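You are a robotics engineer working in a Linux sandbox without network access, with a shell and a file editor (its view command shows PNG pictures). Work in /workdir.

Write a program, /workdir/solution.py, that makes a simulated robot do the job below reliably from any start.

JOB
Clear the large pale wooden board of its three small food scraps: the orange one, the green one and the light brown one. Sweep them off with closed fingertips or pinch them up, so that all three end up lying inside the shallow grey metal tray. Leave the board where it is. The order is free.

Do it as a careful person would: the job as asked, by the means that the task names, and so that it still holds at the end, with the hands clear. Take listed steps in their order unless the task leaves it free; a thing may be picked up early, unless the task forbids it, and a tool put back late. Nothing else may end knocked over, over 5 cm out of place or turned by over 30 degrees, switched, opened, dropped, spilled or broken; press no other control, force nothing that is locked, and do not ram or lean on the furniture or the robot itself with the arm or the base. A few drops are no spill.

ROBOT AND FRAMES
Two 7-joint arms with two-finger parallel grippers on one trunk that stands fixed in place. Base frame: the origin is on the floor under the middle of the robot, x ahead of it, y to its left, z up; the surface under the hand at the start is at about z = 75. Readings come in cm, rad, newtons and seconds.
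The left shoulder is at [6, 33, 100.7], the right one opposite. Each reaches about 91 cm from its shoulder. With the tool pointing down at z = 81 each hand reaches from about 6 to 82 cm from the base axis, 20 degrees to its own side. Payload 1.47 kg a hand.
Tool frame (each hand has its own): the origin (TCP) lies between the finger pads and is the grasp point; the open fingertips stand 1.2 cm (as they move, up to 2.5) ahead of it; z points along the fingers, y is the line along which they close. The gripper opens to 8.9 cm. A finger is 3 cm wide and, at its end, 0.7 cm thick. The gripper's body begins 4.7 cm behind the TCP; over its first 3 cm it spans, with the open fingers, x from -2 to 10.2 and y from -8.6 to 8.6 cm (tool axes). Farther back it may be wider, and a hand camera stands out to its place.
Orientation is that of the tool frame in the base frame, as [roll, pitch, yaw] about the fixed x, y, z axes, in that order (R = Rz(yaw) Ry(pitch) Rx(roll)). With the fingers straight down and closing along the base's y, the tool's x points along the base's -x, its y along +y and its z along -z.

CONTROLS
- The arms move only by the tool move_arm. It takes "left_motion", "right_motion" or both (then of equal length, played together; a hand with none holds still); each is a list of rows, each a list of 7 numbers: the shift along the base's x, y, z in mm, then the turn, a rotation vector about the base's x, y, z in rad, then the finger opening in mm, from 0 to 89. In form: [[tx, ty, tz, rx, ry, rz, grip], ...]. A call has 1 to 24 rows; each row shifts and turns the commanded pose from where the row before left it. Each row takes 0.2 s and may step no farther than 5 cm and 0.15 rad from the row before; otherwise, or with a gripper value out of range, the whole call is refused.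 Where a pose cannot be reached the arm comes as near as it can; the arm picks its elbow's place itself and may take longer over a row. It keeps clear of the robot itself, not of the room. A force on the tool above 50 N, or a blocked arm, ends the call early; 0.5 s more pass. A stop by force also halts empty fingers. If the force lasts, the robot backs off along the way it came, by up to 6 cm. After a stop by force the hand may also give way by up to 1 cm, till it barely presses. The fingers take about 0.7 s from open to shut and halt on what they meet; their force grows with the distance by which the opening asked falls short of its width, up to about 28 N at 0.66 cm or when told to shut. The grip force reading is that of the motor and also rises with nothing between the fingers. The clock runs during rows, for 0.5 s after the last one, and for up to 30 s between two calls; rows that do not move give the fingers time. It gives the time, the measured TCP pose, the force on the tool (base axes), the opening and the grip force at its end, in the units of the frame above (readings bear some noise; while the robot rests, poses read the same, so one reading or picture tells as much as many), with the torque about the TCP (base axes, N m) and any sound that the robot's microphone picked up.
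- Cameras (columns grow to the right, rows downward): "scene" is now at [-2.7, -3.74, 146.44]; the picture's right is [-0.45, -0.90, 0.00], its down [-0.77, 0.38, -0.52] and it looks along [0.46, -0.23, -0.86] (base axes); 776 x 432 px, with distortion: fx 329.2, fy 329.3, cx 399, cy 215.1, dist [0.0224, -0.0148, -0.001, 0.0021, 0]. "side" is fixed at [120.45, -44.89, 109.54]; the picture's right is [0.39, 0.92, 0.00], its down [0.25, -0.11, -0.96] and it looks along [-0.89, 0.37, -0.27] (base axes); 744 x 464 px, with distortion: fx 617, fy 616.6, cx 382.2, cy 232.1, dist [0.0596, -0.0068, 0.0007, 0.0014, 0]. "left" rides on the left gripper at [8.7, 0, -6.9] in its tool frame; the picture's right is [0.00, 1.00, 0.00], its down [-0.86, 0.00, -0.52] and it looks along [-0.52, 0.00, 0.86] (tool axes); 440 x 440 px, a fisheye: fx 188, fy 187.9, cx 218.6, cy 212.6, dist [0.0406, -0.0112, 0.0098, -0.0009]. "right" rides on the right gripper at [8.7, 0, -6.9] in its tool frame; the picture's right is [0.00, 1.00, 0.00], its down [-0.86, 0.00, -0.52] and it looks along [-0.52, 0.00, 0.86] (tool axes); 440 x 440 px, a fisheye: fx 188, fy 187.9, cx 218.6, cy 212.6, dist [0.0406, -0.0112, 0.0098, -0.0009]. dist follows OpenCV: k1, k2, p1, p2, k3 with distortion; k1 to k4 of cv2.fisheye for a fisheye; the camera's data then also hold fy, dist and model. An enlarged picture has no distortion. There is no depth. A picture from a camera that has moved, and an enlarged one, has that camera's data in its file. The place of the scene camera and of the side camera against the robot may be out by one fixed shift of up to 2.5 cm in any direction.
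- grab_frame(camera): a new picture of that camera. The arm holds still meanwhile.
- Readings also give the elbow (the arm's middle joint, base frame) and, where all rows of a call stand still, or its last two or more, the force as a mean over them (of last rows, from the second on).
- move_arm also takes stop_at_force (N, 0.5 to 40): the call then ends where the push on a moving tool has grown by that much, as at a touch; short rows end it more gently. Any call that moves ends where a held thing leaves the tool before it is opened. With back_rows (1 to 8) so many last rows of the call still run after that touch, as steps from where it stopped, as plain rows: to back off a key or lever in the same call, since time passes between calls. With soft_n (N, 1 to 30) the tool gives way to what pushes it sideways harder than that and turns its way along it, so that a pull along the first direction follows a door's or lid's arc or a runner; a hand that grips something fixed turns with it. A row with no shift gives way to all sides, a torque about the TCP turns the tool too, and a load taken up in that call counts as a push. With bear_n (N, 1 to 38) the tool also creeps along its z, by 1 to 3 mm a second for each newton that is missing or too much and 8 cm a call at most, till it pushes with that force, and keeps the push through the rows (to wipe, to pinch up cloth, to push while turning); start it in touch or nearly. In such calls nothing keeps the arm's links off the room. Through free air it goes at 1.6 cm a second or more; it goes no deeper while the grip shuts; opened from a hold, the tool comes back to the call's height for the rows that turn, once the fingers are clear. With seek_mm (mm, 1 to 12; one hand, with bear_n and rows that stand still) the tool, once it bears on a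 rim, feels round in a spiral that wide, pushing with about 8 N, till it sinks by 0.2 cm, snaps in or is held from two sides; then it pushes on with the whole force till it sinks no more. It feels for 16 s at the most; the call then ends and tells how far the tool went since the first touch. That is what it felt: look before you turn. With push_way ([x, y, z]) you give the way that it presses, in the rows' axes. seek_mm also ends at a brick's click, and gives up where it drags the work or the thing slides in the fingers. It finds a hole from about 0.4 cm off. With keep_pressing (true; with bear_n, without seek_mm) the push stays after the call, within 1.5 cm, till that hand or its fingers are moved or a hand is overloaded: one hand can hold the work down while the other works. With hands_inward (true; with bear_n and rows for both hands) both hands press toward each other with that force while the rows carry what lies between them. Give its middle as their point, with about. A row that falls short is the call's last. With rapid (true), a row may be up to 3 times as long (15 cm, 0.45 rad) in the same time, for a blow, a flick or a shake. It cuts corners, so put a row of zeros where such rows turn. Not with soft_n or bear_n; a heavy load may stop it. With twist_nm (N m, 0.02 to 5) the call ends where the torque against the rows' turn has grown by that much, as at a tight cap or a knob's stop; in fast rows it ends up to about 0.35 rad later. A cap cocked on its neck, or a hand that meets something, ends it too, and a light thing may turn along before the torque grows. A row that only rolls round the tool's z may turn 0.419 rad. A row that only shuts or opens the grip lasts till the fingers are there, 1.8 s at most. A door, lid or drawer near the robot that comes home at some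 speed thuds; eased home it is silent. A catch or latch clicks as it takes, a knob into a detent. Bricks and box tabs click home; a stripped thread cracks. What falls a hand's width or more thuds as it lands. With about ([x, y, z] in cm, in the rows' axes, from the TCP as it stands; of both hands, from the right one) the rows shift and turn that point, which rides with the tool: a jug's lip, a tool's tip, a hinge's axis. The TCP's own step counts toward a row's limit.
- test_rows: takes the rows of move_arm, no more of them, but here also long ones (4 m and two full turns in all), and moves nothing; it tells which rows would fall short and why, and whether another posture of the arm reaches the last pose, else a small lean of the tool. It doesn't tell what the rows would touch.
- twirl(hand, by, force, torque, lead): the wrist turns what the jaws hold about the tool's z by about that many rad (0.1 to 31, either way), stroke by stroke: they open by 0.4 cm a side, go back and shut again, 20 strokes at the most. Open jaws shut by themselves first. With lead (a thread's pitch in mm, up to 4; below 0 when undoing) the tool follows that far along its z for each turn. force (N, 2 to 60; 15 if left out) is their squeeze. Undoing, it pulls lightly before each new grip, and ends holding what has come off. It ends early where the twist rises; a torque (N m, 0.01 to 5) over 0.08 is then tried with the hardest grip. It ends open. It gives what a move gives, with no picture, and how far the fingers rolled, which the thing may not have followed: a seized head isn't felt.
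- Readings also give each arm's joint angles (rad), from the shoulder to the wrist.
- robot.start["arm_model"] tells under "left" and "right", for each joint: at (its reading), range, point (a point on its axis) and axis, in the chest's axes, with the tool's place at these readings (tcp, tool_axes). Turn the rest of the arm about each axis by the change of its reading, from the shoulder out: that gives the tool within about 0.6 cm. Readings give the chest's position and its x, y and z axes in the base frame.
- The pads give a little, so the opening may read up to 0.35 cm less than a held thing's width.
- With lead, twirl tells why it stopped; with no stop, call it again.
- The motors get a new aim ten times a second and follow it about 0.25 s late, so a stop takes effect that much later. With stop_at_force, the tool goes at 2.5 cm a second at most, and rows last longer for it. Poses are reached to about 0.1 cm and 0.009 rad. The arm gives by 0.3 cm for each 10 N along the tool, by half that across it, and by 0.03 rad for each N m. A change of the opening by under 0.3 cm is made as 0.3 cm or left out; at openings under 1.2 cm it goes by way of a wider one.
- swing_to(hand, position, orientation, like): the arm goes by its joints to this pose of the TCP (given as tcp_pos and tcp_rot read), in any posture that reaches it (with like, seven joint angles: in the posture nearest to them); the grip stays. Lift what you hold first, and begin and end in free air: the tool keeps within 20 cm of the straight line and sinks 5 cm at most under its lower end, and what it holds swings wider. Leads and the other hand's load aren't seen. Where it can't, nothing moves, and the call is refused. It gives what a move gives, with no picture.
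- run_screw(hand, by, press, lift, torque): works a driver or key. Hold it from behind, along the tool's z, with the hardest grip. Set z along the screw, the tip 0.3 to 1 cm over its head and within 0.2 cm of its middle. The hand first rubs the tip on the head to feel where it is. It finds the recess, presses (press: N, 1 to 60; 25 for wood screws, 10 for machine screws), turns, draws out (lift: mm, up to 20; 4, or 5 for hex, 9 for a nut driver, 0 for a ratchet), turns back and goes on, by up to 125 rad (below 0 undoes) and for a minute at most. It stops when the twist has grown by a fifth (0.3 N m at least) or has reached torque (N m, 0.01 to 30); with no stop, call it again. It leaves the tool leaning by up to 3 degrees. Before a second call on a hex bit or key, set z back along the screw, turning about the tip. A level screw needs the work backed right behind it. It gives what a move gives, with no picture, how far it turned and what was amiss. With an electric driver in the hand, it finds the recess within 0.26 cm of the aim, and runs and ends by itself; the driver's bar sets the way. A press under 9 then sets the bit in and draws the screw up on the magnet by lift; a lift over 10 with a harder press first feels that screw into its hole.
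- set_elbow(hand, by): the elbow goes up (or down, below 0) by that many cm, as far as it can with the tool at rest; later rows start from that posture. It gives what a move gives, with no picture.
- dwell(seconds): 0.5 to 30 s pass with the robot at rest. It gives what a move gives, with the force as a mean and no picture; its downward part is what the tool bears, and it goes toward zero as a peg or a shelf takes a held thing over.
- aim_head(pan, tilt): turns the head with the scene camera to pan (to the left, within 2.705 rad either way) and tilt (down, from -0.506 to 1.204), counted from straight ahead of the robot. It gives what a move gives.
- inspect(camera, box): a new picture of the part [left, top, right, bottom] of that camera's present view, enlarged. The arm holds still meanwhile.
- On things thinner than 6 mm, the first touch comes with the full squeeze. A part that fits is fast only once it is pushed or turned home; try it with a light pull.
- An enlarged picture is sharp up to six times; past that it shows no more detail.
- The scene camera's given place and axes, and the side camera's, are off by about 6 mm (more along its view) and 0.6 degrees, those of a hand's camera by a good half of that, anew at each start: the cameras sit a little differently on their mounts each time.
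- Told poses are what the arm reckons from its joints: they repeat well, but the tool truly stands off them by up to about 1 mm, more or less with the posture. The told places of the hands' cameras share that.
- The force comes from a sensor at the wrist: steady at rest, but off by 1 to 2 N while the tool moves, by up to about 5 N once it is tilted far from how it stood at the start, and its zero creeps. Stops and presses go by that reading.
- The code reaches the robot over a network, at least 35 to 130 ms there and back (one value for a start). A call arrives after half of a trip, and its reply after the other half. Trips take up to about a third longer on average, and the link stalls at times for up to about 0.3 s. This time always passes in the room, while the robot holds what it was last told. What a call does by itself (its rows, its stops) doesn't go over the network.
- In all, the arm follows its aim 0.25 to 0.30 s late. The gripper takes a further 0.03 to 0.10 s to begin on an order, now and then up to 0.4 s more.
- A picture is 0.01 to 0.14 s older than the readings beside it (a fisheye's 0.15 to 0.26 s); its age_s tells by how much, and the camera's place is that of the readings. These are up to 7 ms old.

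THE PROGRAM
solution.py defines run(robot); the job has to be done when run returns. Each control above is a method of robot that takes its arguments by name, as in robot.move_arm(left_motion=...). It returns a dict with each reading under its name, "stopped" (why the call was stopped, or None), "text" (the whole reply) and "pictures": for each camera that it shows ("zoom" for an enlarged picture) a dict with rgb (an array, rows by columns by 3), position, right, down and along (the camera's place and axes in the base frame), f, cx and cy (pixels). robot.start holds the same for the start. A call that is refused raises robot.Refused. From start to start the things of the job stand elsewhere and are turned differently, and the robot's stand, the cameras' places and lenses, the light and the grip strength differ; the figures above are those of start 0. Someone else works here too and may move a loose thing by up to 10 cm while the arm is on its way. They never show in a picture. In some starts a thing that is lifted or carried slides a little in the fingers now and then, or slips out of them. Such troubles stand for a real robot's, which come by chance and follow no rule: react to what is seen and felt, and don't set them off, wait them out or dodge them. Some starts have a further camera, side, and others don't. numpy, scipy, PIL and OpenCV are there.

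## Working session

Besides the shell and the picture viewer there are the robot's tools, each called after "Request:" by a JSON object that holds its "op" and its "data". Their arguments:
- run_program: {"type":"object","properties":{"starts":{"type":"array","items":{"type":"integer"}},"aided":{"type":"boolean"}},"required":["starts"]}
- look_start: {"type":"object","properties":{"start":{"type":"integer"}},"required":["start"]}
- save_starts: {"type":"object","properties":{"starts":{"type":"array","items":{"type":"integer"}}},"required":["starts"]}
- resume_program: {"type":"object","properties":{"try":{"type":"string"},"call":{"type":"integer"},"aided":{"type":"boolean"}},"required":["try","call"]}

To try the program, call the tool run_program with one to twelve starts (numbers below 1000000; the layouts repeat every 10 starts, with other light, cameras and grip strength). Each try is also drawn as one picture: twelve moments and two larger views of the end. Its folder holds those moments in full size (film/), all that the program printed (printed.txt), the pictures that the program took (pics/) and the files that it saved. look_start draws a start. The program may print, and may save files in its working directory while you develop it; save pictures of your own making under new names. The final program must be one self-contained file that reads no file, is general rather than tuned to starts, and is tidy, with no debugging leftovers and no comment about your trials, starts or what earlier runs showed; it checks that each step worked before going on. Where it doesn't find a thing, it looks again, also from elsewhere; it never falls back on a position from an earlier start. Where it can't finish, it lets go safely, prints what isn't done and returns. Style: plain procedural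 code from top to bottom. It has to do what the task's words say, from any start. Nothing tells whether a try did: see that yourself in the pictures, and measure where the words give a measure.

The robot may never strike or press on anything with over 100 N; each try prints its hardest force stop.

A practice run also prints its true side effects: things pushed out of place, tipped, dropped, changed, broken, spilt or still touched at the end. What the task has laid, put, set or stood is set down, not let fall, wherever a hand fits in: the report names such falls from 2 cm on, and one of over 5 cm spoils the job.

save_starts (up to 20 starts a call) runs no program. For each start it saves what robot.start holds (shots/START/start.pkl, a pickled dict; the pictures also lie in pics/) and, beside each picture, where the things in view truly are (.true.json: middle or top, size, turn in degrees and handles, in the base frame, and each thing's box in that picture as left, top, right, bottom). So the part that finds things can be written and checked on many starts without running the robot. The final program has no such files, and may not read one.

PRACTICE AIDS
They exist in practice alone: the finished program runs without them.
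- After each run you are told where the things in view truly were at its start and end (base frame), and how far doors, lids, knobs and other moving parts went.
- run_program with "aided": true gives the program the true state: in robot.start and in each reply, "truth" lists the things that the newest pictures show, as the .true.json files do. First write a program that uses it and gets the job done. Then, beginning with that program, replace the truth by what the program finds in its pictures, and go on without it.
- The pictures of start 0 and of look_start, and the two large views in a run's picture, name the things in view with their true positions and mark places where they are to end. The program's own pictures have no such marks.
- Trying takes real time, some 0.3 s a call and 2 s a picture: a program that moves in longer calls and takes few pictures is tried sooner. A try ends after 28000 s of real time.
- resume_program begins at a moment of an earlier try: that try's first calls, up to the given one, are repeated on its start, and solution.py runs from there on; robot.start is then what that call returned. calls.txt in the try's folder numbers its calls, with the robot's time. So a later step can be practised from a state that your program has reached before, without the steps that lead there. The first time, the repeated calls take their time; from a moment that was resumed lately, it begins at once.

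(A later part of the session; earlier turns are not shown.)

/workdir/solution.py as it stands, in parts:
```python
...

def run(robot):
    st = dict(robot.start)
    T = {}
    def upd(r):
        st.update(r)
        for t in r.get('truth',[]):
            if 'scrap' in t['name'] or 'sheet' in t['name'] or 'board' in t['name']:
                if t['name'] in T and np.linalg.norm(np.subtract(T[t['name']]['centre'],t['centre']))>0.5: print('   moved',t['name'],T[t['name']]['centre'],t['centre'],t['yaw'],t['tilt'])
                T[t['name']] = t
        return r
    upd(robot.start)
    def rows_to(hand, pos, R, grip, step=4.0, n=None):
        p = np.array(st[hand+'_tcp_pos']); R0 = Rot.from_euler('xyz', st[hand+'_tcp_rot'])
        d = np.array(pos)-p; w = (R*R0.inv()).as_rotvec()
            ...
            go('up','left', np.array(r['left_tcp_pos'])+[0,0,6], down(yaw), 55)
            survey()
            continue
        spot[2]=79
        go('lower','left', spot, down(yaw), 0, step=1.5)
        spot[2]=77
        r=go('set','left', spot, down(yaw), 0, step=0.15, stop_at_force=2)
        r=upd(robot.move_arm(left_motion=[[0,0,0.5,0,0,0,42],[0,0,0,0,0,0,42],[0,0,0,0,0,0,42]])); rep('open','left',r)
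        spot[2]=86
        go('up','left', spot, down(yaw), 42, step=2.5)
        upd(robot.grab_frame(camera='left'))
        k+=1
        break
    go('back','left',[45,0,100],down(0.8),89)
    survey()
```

Request:
{"op": "run_program", "data": {"starts": [0,1,2], "aided": true}}

```text
start 0: the program ran to its end; ended at 76 s after 66 calls; force stops 0; side effects: none; picture: runs/003_start0/film.png
truly, at the start (base frame, cm): orange peel scrap middle [47.5, 15.5, 78.8], turned 90.0 degrees; cookie sheet middle [47.9, -31.0, 76.0], turned -10.0 degrees; potato scrap middle [52.7, 6.6, 78.7], turned 91.0 degrees; lime scrap middle [59.4, 18.4, 78.7], turned 90.0 degrees; orange middle [70.3, -27.5, 78.8]; apple middle [75.0, -20.3, 78.8], turned 90.0 degrees; fruit bowl middle [75.0, -25.0, 78.6], turned 90.0 degrees; apple middle [79.1, -27.3, 78.8], turned -170.0 degrees; spare shelf board middle [57.5, 10.5, 76.5], turned -180.0 degrees; water bill envelope middle [52.0, 48.0, 75.2], turned 96.0 degrees
truly, at the end (base frame, cm): orange peel scrap middle [48.4, -22.0, 76.2], turned 90.0 degrees; cookie sheet middle [47.9, -31.0, 76.0], turned -10.0 degrees; potato scrap middle [42.8, -21.9, 76.1], turned 91.0 degrees; lime scrap middle [45.9, -27.6, 76.1], turned 91.0 degrees; spare shelf board middle [57.5, 10.5, 76.5], turned -180.0 degrees; calculator TOTAL key middle [74.3, 34.7, 76.8], slid to -0.0 (shut 0.0, open 0.2); calculator PLUS key middle [77.0, 34.7, 76.8], slid to -0.0 (shut 0.0, open 0.2); calculator TIMES key middle [74.3, 37.9, 76.8], slid to -0.0 (shut 0.0, open 0.2); calculator MINUS key middle [79.7, 34.7, 76.8], slid to -0.0 (shut 0.0, open 0.2); calculator 3 key middle [77.0, 37.9, 76.8], slid to -0.0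 (shut 0.0, open 0.2); apple middle [75.0, -20.3, 78.8], turned 90.0 degrees; calculator CLEAR key middle [82.4, 34.7, 76.8], slid to -0.0 (shut 0.0, open 0.2); calculator 6 key middle [79.7, 37.9, 76.8], slid to -0.0 (shut 0.0, open 0.2); calculator 00 key middle [74.3, 41.1, 76.8], slid to -0.0 (shut 0.0, open 0.2); calculator 2 key middle [77.0, 41.1, 76.8], slid to -0.0 (shut 0.0, open 0.2); calculator 9 key middle [82.4, 37.9, 76.8], slid to -0.0 (shut 0.0, open 0.2)
truly, parts that move: calculator TOTAL key slides from 0 (shut) to 2 (open) mm: -0 at the start, -0 to -0 on the way, -0 at the end; calculator PLUS key slides from 0 (shut) to 2 (open) mm: -0 at the start, -0 to -0 on the way, -0 at the end; calculator TIMES key slides from 0 (shut) to 2 (open) mm: -0 at the start, -0 to -0 on the way, -0 at the end; calculator MINUS key slides from 0 (shut) to 2 (open) mm: -0 at the start, -0 to -0 on the way, -0 at the end; calculator 3 key slides from 0 (shut) to 2 (open) mm: -0 at the start, -0 to -0 on the way, -0 at the end; calculator CLEAR key slides from 0 (shut) to 2 (open) mm: -0 at the start, -0 to -0 on the way, -0 at the end; calculator 6 key slides from 0 (shut) to 2 (open) mm: -0 at the start, -0 to -0 on the way, -0 at the end; calculator 00 key slides from 0 (shut) to 2 (open) mm: -0 at the start, -0 to -0 on the way, -0 at the end
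47.51, 15.55, 82.59] 5.43 0.1 [-0.2, 0.0, 0.0]  30.4 
touch [47.49, 15.39, 80.22] 5.49 0.4 [-0.4, 0.1, 0.8] stopped in row 12 (left hand): the force on the tool changed by as much as was asked; the commanded pose now lies on the row's line, as far along as t 33.3 
close [47.46, 15.5, 80.63] 2.31 28.2 [-0.4, 0.0, 0.2]  34.8 
   moved orange peel scrap [47.5, 15.5, 78.8] [47.5, 15.5, 80.0] 90.0 5
lift [47.46, 15.5, 81.86] 2.31 28.1 [-0.4, 0.3, -0.6]  36.0 
   moved orange peel scrap [47.5, 15.5, 80.0] [48.5, -22.0, 80.0] 90.0 5
carry [48.43, -21.96, 81.85] 2.31 27.3 [-0.2, 0.1, 0.0]  40.0 
   moved orange peel scrap [48.4, -22.0, 80.0] [48.4, -21.9, 77.1] 90.0 5
lower [48.41, -21.97, 78.97] 2.31 28.3 [-0.2, -0.1, 0.4]  41.4 
   moved orange peel scrap [48.4, -21.9, 77.1] [48.4, -22.0, 76.2] 90.0 5
set [48.39, -22.06, 78.0] 2.31 28.3 [-0.1, -0.3, 0.5] stopped in row 9 (left hand): the force on the tool changed by as much as was asked; the commanded pose now lies on the row's line, as far along as th 43.7 
open [48.39, -22.06, 78.0] 4.16 0.1 [-0.2, 0.1, 0.1]  45.1 
up [48.34, -22.02, 86.05] 4.16 0.0 [-0.4, -0.1, 0.0]  46.5 
hover [59.52, 18.34, 85.72] 5.43 0.0 [-0.3, -0.4, 0.2]  49.3 
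near [59.45, 18.45, 82.54] 5.43 0.0 [-0.1, 0.0, 0.1]  50.2 
touch [59.41, 18.43, 80.22] 5.43 0.6 [-0.3, -0.1, 0.5] stopped in row 11 (left hand): the force on the tool changed by as much as was asked; the commanded pose now lies on the row's line, as far along as t 53.0 
close [59.37, 18.46, 80.65] 2.29 28.3 [-0.2, 0.1, -0.1]  54.8 
   moved lime scrap [59.4, 18.4, 78.8] [59.5, 18.4, 80.0] 91.0 6
lift [59.45, 18.4, 81.88] 2.29 28.3 [-0.3, -0.1, 0.4]  55.8 
   moved lime scrap [59.5, 18.4, 80.0] [45.6, -27.3, 79.9] 91.0 6
carry [45.6, -27.23, 81.78] 2.29 28.1 [-0.1, -0.3, 0.0]  60.6 
   moved lime scrap [45.6, -27.2, 79.9] [45.9, -27.4, 77.9] 91.0 6
lower [45.89, -27.37, 79.78] 2.29 27.8 [-0.2, 0.1, 0.1]  62.0 
   moved lime scrap [45.9, -27.4, 77.9] [45.9, -27.6, 76.1] 91.0 6
set [45.9, -27.53, 78.02] 2.29 27.9 [-0.3, 0.3, 0.5] stopped in row 13 (left hand): the force on the tool changed by as much as was asked; the commanded pose now lies on the row's line, as far along as t 65.2 
open [45.93, -27.45, 78.02] 4.21 0.0 [-0.3, -0.1, 0.1]  66.6 
up [45.8, -27.29, 81.04] 4.21 0.1 [-0.5, -0.2, 0.0]  67.5 
back [44.95, 0.01, 100.04] 8.89 0.1 [-0.3, -0.1, 0.3]  70.4 
park [39.98, 37.99, 108.04] 8.89 0.0 [0.0, -0.2, 0.0]  73.0 
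look [60.56, 10.52, 100.99] 8.89 0.0 [1.0, 0.0, 0.5]  75.6

start 1: the program ran to its end; ended at 83 s after 66 calls; force stops 0; side effects: none; picture: runs/003_start1/film.png
truly, at the start (base frame, cm): orange peel scrap middle [47.5, 20.5, 78.8], turned 90.0 degrees; cookie sheet middle [45.4, -27.8, 76.0], turned 178.0 degrees; potato scrap middle [52.7, 11.6, 78.7], turned 91.0 degrees; lime scrap middle [59.4, 23.4, 78.7], turned 90.0 degrees; spare shelf board middle [57.5, 15.5, 76.5], turned -180.0 degrees
truly, at the end (base frame, cm): orange peel scrap middle [45.9, -18.8, 76.2], turned 90.0 degrees; cookie sheet middle [45.4, -27.8, 76.0], turned 178.0 degrees; potato scrap middle [40.3, -18.8, 76.1], turned 91.0 degrees; lime scrap middle [43.4, -24.4, 76.1], turned 91.0 degrees; spare shelf board middle [57.5, 15.5, 76.5], turned -180.0 degrees; calculator TOTAL key middle [74.3, 39.7, 76.8], slid to -0.0 (shut 0.0, open 0.2); calculator PLUS key middle [77.0, 39.7, 76.8], slid to -0.0 (shut 0.0, open 0.2); calculator TIMES key middle [74.3, 42.9, 76.8], slid to -0.0 (shut 0.0, open 0.2); calculator MINUS key middle [79.7, 39.7, 76.8], slid to -0.0 (shut 0.0, open 0.2); calculator 3 key middle [77.0, 42.9, 76.8], slid to -0.0 (shut 0.0, open 0.2); calculator CLEAR key middle [82.4, 39.7, 76.8], slid to -0.0 (shut 0.0, open 0.2); apple middle [75.0, -15.3, 78.8], turned 90.0 degrees; calculator 6 key middle [79.7, 42.9, 76.8], slid to -0.0 (shut 0.0, open 0.2); calculator 00 key middle [74.3, 46.1, 76.8], slid to -0.0 (shut 0.0, open 0.2); calculator 2 key middle [77.0, 46.1, 76.8], slid to -0.0 (shut 0.0, open 0.2); calculator 9 key middle [82.4, 42.9, 76.8], slid to -0.0 (shut 0.0, open 0.2)
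truly, parts that move: calculator TOTAL key slides from 0 (shut) to 2 (open) mm: -0 at the start, -0 to -0 on the way, -0 at the end; calculator PLUS key slides from 0 (shut) to 2 (open) mm: -0 at the start, -0 to -0 on the way, -0 at the end; calculator TIMES key slides from 0 (shut) to 2 (open) mm: -0 at the start, -0 to -0 on the way, -0 at the end; calculator MINUS key slides from 0 (shut) to 2 (open) mm: -0 at the start, -0 to -0 on the way, -0 at the end; calculator 3 key slides from 0 (shut) to 2 (open) mm: -0 at the start, -0 to -0 on the way, -0 at the end; calculator CLEAR key slides from 0 (shut) to 2 (open) mm: -0 at the start, -0 to -0 on the way, -0 at the end; calculator 6 key slides from 0 (shut) to 2 (open) mm: -0 at the start, -0 to -0 on the way, -0 at the end; calculator 00 key slides from 0 (shut) to 2 (open) mm: -0 at the start, -0 to -0 on the way, -0 at the end

near [47.55, 20.51, 82.67] 5.45 0.0 [0.4, 0.4, -0.1]  33.4 
touch [47.46, 20.55, 80.21] 5.48 0.1 [0.0, 0.4, 0.4] stopped in row 12 (left hand): the force on the tool changed by as much as was asked; the commanded pose now lies on the row's line, as far along as t 36.5 
close [47.49, 20.49, 80.66] 2.32 27.8 [0.0, 0.0, -0.1]  38.3 
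   moved orange peel scrap [47.5, 20.5, 78.8] [47.6, 20.5, 80.0] 90.0 6
lift [47.52, 20.46, 81.88] 2.32 28.0 [0.1, 0.1, -0.2]  39.4 
   moved orange peel scrap [47.6, 20.5, 80.0] [45.9, -18.7, 79.9] 90.0 6
carry [45.9, -18.75, 81.78] 2.32 27.2 [0.3, 0.3, 0.4]  43.4 
   moved orange peel scrap [45.9, -18.7, 79.9] [46.0, -18.8, 77.2] 90.0 6
lower [45.97, -18.75, 79.03] 2.32 28.0 [-0.2, -0.2, 0.2]  45.0 
   moved orange peel scrap [46.0, -18.8, 77.2] [45.9, -18.8, 76.2] 90.0 6
set [45.83, -18.81, 78.04] 2.32 27.5 [-0.2, 0.2, 0.4] stopped in row 9 (left hand): the force on the tool changed by as much as was asked; the commanded pose now lies on the row's line, as far along as th 47.3 
open [45.84, -18.81, 78.04] 4.15 0.2 [-0.1, 0.2, 0.1]  48.8 
up [45.9, -18.74, 85.93] 4.15 0.1 [-0.4, 0.4, -0.3]  50.2 
hover [59.32, 23.28, 85.78] 5.45 0.0 [0.0, -0.1, -0.1]  54.2 
near [59.4, 23.41, 82.53] 5.45 0.0 [-0.1, 0.2, 0.1]  56.2 
touch [59.48, 23.48, 80.21] 5.45 0.2 [0.0, 0.4, 0.6] stopped in row 12 (left hand): the force on the tool changed by as much as was asked; the commanded pose now lies on the row's line, as far along as t 59.2 
close [59.46, 23.47, 80.64] 2.29 27.6 [0.2, -0.1, -0.1]  61.0 
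   moved lime scrap [59.4, 23.4, 78.7] [59.4, 23.4, 79.9] 91.0 9
lift [59.43, 23.46, 81.84] 2.29 27.7 [0.0, 0.1, -0.3]  62.0 
   moved lime scrap [59.4, 23.4, 79.9] [43.5, -24.3, 79.9] 91.0 9
carry [43.47, -24.19, 81.85] 2.29 27.8 [0.5, 0.0, 0.0]  67.0 
   moved lime scrap [43.4, -24.3, 79.9] [43.4, -24.4, 77.1] 91.0 9
lower [43.44, -24.29, 79.01] 2.29 27.9 [0.1, -0.1, 0.2]  68.5 
   moved lime scrap [43.4, -24.4, 77.1] [43.4, -24.4, 76.1] 91.0 9
set [43.39, -24.32, 78.03] 2.29 28.4 [0.3, -0.1, 0.4] stopped in row 9 (left hand): the force on the tool changed by as much as was asked; the commanded pose now lies on the row's line, as far along as th 70.9 
open [43.39, -24.32, 78.03] 4.21 0.1 [0.1, -0.1, -0.1]  72.4 
up [43.42, -24.31, 86.0] 4.21 0.1 [-0.3, 0.2, -0.1]  73.8 
back [44.96, 0.03, 100.04] 8.87 0.0 [0.0, -0.2, 0.0]  76.4 
park [39.9, 37.99, 108.02] 8.87 0.1 [0.1, -0.2, -0.1]  79.1 
look [60.63, 15.6, 101.11] 8.87 0.1 [0.0, 0.0, 0.0]  82.5

start 2: the program ran to its end; ended at 82 s after 66 calls; force stops 0; side effects: none; picture: runs/003_start2/film.png
truly, at the start (base frame, cm): orange peel scrap middle [42.5, 15.5, 78.8], turned 90.0 degrees; cookie sheet middle [43.1, -33.8, 76.0], turned -179.0 degrees; potato scrap middle [47.7, 6.6, 78.7], turned 91.0 degrees; lime scrap middle [54.4, 18.4, 78.7], turned 90.0 degrees; spare shelf board middle [52.5, 10.5, 76.5], turned -180.0 degrees; water bill envelope middle [47.0, 48.0, 75.2], turned 96.0 degrees; orange middle [65.3, -27.5, 78.8]; calculator TOTAL key middle [69.3, 34.7, 76.8], slid to -0.0 (shut 0.0, open 0.2); apple middle [70.0, -20.3, 78.8], turned 90.0 degrees; calculator TIMES key middle [69.3, 37.9, 76.8], slid to -0.0 (shut 0.0, open 0.2)
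truly, at the end (base frame, cm): orange peel scrap middle [43.7, -24.7, 76.2], turned 90.0 degrees; cookie sheet middle [43.1, -33.8, 76.0], turned -179.0 degrees; potato scrap middle [38.0, -24.9, 76.1], turned 92.0 degrees; lime scrap middle [41.1, -30.2, 76.1], turned 91.0 degrees; spare shelf board middle [52.5, 10.5, 76.5], turned -180.0 degrees; calculator TOTAL key middle [69.3, 34.7, 76.8], slid to -0.0 (shut 0.0, open 0.2); calculator PLUS key middle [72.0, 34.7, 76.8], slid to -0.0 (shut 0.0, open 0.2); calculator TIMES key middle [69.3, 37.9, 76.8], slid to -0.0 (shut 0.0, open 0.2); calculator MINUS key middle [74.7, 34.7, 76.8], slid to -0.0 (shut 0.0, open 0.2); calculator 3 key middle [72.0, 37.9, 76.8], slid to -0.0 (shut 0.0, open 0.2); orange middle [65.3, -27.5, 78.8]; apple middle [70.0, -20.3, 78.8], turned 90.0 degrees; calculator CLEAR key middle [77.4, 34.7, 76.8], slid to -0.0 (shut 0.0, open 0.2); calculator 6 key middle [74.7, 37.9, 76.8], slid to -0.0 (shut 0.0, open 0.2); calculator 00 key middle [69.3, 41.1, 76.8], slid to -0.0 (shut 0.0, open 0.2); calculator 2 key middle [72.0, 41.1, 76.8], slid to -0.0 (shut 0.0, open 0.2)
truly, parts that move: calculator TOTAL key slides from 0 (shut) to 2 (open) mm: -0 at the start, -0 to -0 on the way, -0 at the end; calculator TIMES key slides from 0 (shut) to 2 (open) mm: -0 at the start, -0 to -0 on the way, -0 at the end; calculator 00 key slides from 0 (shut) to 2 (open) mm: -0 at the start, -0 to -0 on the way, -0 at the end; calculator 0 key slides from 0 (shut) to 2 (open) mm: -0 at the start, -0 to -0 on the way, -0 at the end; calculator 3 key slides from 0 (shut) to 2 (open) mm: -0 at the start, -0 to -0 on the way, -0 at the end; calculator 2 key slides from 0 (shut) to 2 (open) mm: -0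 at the start, -0 to -0 on the way, -0 at the end; calculator PLUS key slides from 0 (shut) to 2 (open) mm: -0 at the start, -0 to -0 on the way, -0 at the end; calculator MINUS key slides from 0 (shut) to 2 (open) mm: -0 at the start, -0 to -0 on the way, -0 at the end
ar [42.53, 15.52, 82.58] 5.48 0.1 [-0.1, -0.1, -0.1]  33.0 
touch [42.52, 15.44, 80.2] 5.48 0.5 [0.1, 0.2, 0.9] stopped in row 13 (left hand): the force on the tool changed by as much as was asked; the commanded pose now lies on the row's line, as far along as t 36.2 
close [42.54, 15.43, 80.63] 2.32 27.8 [0.0, 0.2, 2.0]  38.0 
   moved orange peel scrap [42.6, 15.5, 78.8] [42.6, 15.5, 80.0] 90.0 4
lift [42.53, 15.49, 81.81] 2.32 28.0 [-0.1, -0.1, 0.2]  39.1 
   moved orange peel scrap [42.6, 15.5, 79.9] [43.6, -24.8, 80.0] 90.0 4
carry [43.55, -24.84, 81.86] 2.32 27.7 [0.2, 0.0, 0.1]  43.3 
   moved orange peel scrap [43.6, -24.8, 80.0] [43.6, -24.8, 77.1] 90.0 4
lower [43.62, -24.81, 78.98] 2.32 28.0 [-0.2, -0.2, 0.1]  44.8 
   moved orange peel scrap [43.6, -24.8, 77.1] [43.7, -24.7, 76.2] 90.0 4
set [43.61, -24.8, 78.02] 2.32 28.4 [0.2, -0.3, 0.5] stopped in row 9 (left hand): the force on the tool changed by as much as was asked; the commanded pose now lies on the row's line, as far along as th 47.2 
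open [43.61, -24.8, 78.02] 4.16 0.0 [0.0, -0.1, 0.1]  48.6 
up [43.63, -24.73, 86.06] 4.16 0.0 [0.1, 0.1, -0.2]  50.1 
hover [54.32, 18.28, 85.65] 5.44 0.0 [-0.3, -0.3, 0.0]  53.3 
near [54.56, 18.52, 82.56] 5.44 0.1 [0.0, 0.1, -0.4]  54.4 
touch [54.41, 18.31, 80.2] 5.44 0.0 [-0.3, 0.1, 0.5] stopped in row 12 (left hand): the force on the tool changed by as much as was asked; the commanded pose now lies on the row's line, as far along as t 57.4 
close [54.4, 18.27, 80.64] 2.28 27.5 [0.1, 0.1, 0.1]  59.2 
   moved lime scrap [54.4, 18.4, 78.8] [54.4, 18.4, 79.9] 91.0 6
lift [54.4, 18.29, 81.78] 2.28 27.8 [0.0, -0.1, -0.2]  60.2 
   moved lime scrap [54.4, 18.4, 79.9] [41.1, -30.0, 79.9] 91.0 6
carry [41.1, -30.09, 81.72] 2.28 28.1 [-0.1, -0.1, -0.2]  65.4 
   moved lime scrap [41.1, -30.0, 79.8] [41.1, -30.1, 77.2] 91.0 6
lower [41.08, -30.26, 79.02] 2.28 27.8 [-0.2, 0.1, -0.2]  67.1 
   moved lime scrap [41.1, -30.1, 77.2] [41.1, -30.1, 76.1] 90.0 6
set [41.09, -30.25, 78.0] 2.28 27.9 [0.1, 0.1, 0.1] stopped in row 10 (left hand): the force on the tool changed by as much as was asked; the commanded pose now lies on the row's line, as far along as t 69.7 
open [41.08, -30.25, 78.0] 4.24 0.0 [0.0, -0.1, -0.1]  71.3 
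up [41.06, -30.26, 80.04] 4.24 0.1 [0.1, 0.1, -0.4]  72.5 
back [44.87, 0.11, 99.89] 8.88 0.1 [-0.3, -0.2, -0.9]  75.5 
park [40.06, 37.96, 108.15] 8.88 0.0 [-0.2, -0.2, -0.1]  78.9 
look [55.59, 10.41, 101.02] 8.88 0.1 [-0.1, 0.5, 0.6]  81.7
```

```bash
cd /workdir; ls runs/003_start0/pics | grep png | tr '\n' ' '; cat > dev/mont.py <<'E'
import sys,cv2,numpy as np
def mont(paths,out,cols=4,h=330):
    ims=[]
    for p in paths:
        im=cv2.imread(p) if isinstance(p,str) else p
        s=h/max(im.shape[:2]) if im.shape[1]<=im.shape[0]*1.2 else h/im.shape[1]
        im=cv2.resize(im,None,fx=s,fy=s,interpolation=cv2.INTER_AREA)
        c=np.zeros((h,h,3),np.uint8); c[:im.shape[0],:im.shape[1]]=im[:h,:h]
        if isinstance(p,str): cv2.putText(c,p.split('/')[-3][-9:]+' '+p.split('/')[-1][:-4],(2,12),0,0.4,(0,255,255),1)
        ims.append(c)
    while len(ims)%cols: ims.append(np.zeros_like(ims[0]))
    cv2.imwrite(out,np.vstack([np.hstack(ims[i:i+cols]) for i in range(0,len(ims),cols)]))
if __name__=='__main__':
    mont(sys.argv[3:],'/workdir/pics/a.png',int(sys.argv[1]),int(sys.argv[2]))
E
P=runs/003_start0/pics; python3 dev/mont.py 4 400 $(ls $P/*.png | sed -n '5,15p') $(ls $P/*.png | tail -5)
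```

```text
000_left.png 000_right.png 000_scene.png 000_side.png 004_scene.png 005_zoom.png 006_right.png 008_left.png 011_left.png 012_zoom.png 018_left.png 020_right.png 021_left.png 022_scene.png 028_left.png 030_left.png 031_zoom.png 037_left.png 040_right.png 041_left.png 042_scene.png 048_left.png 050_left.png 051_zoom.png 057_left.png 060_right.png 061_left.png 062_scene.png 068_left.png 072_scene.png 073_zoom.png 074_right.png 076_left.png 
```

View /workdir/pics/a.png

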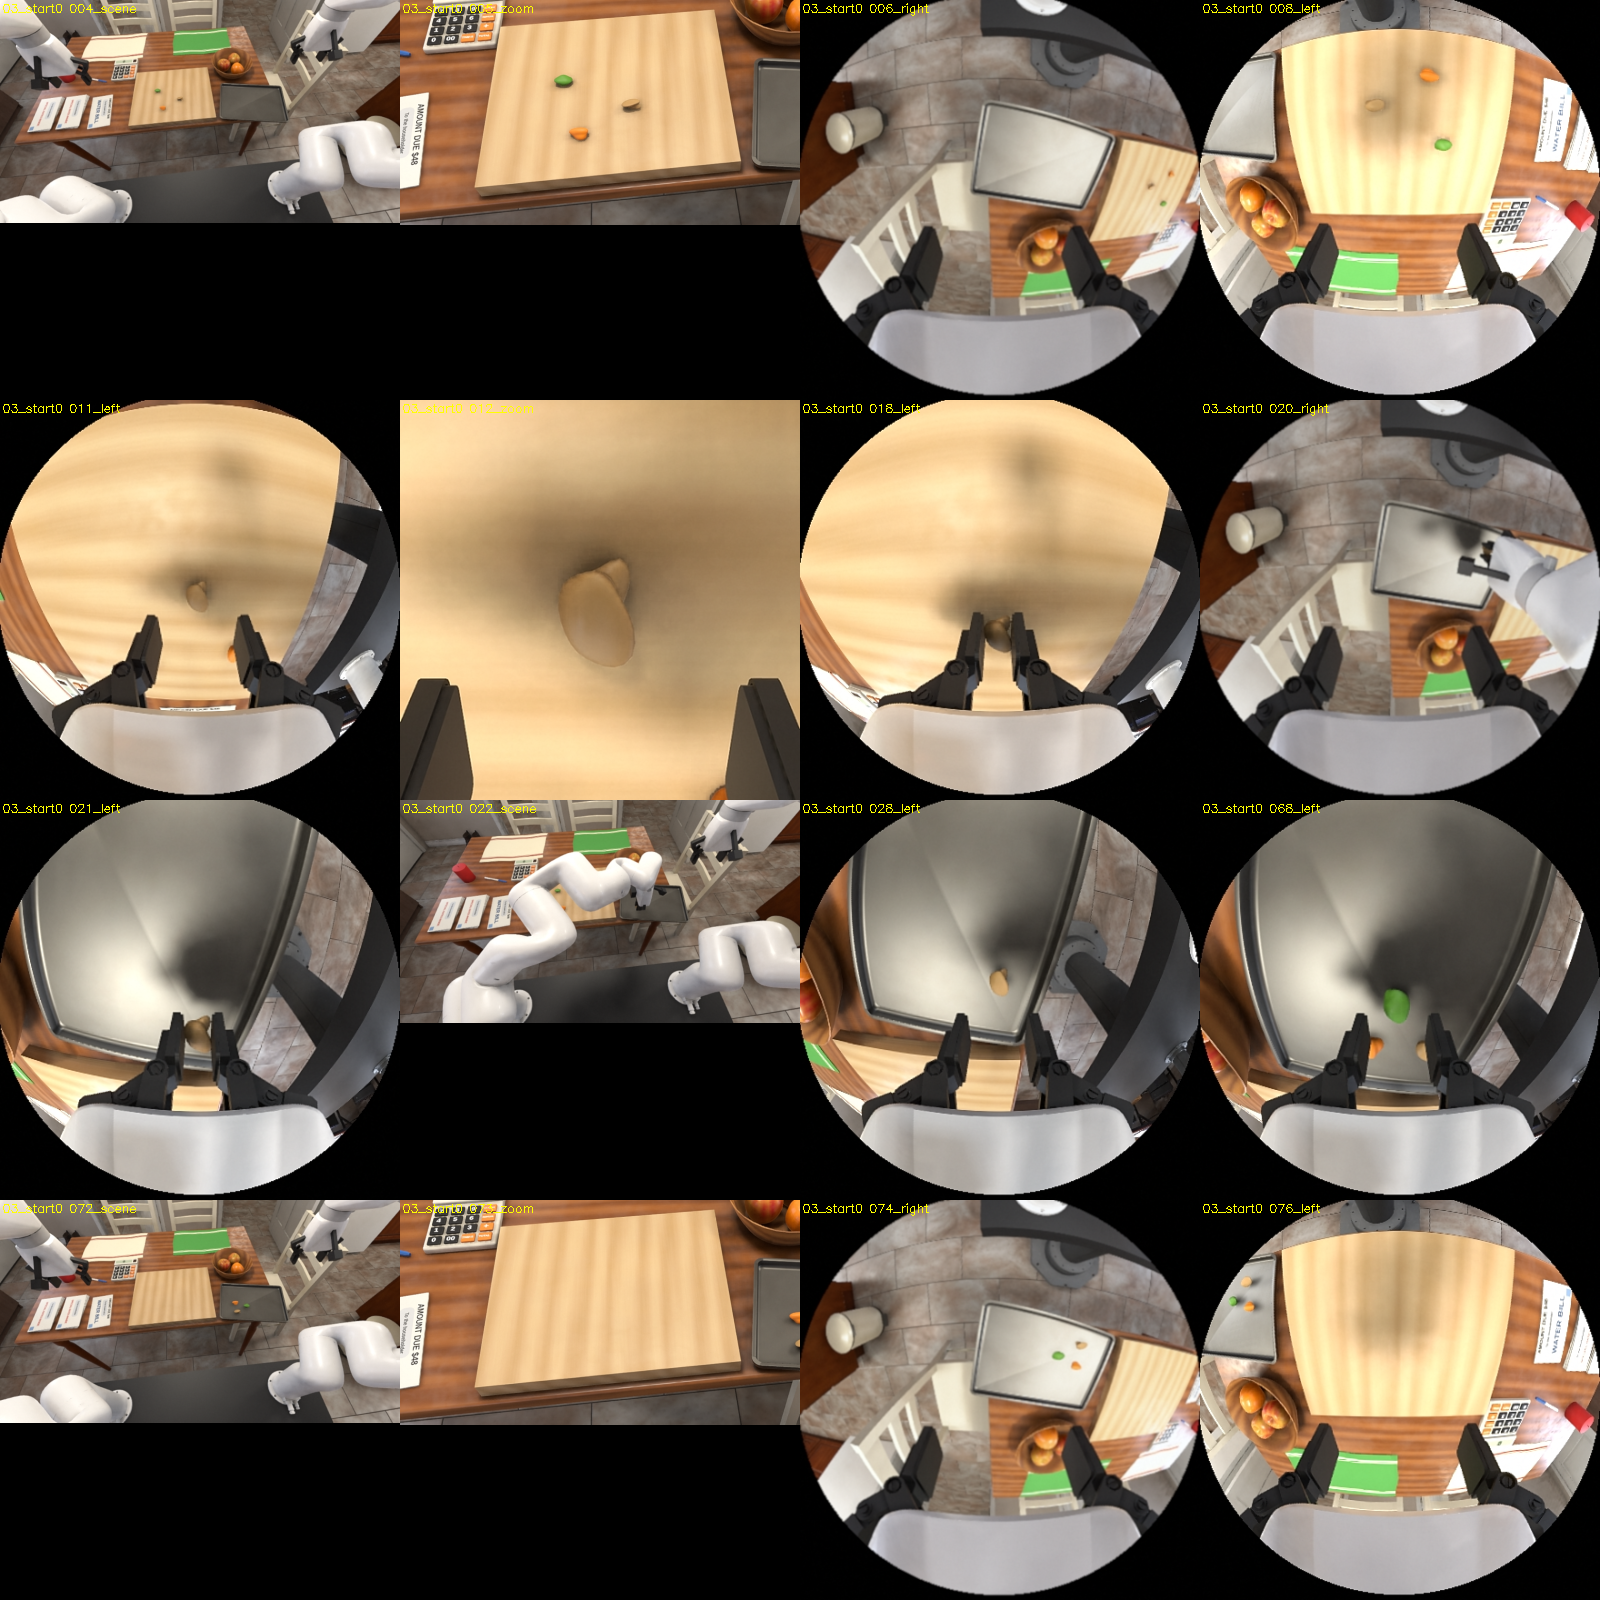

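```bash
cd /workdir; python3 - <<'E'
s=open('solution.py').read()
s=s.replace("def run(robot):\n","def run(robot):\n    LOG=open('log.txt','w')\n    def print(*a):\n        LOG.write(' '.join(map(str,a))+'\\n'); LOG.flush()\n")
s=s.replace("        spot[2]=86\n","        spot[2]=86; spot[1]+=1.5\n")
s=s.replace("def upd(r):\n","def upd(r):\n        import json\n        if r.get('pictures'): TR.write(json.dumps({'t':r.get('time_s'),'cams':list(r['pictures']),'truth':[t for t in r.get('truth',[]) if 'key' not in t['name']]})+'\\n'); TR.flush()\n")
s=s.replace("    T = {}\n","    T = {}\n    TR=open('truth.jsonl','w')\n")
open('solution.py','w').write(s)
E
cp solution.py dev/aided2.py
```

```text
(no output)
```

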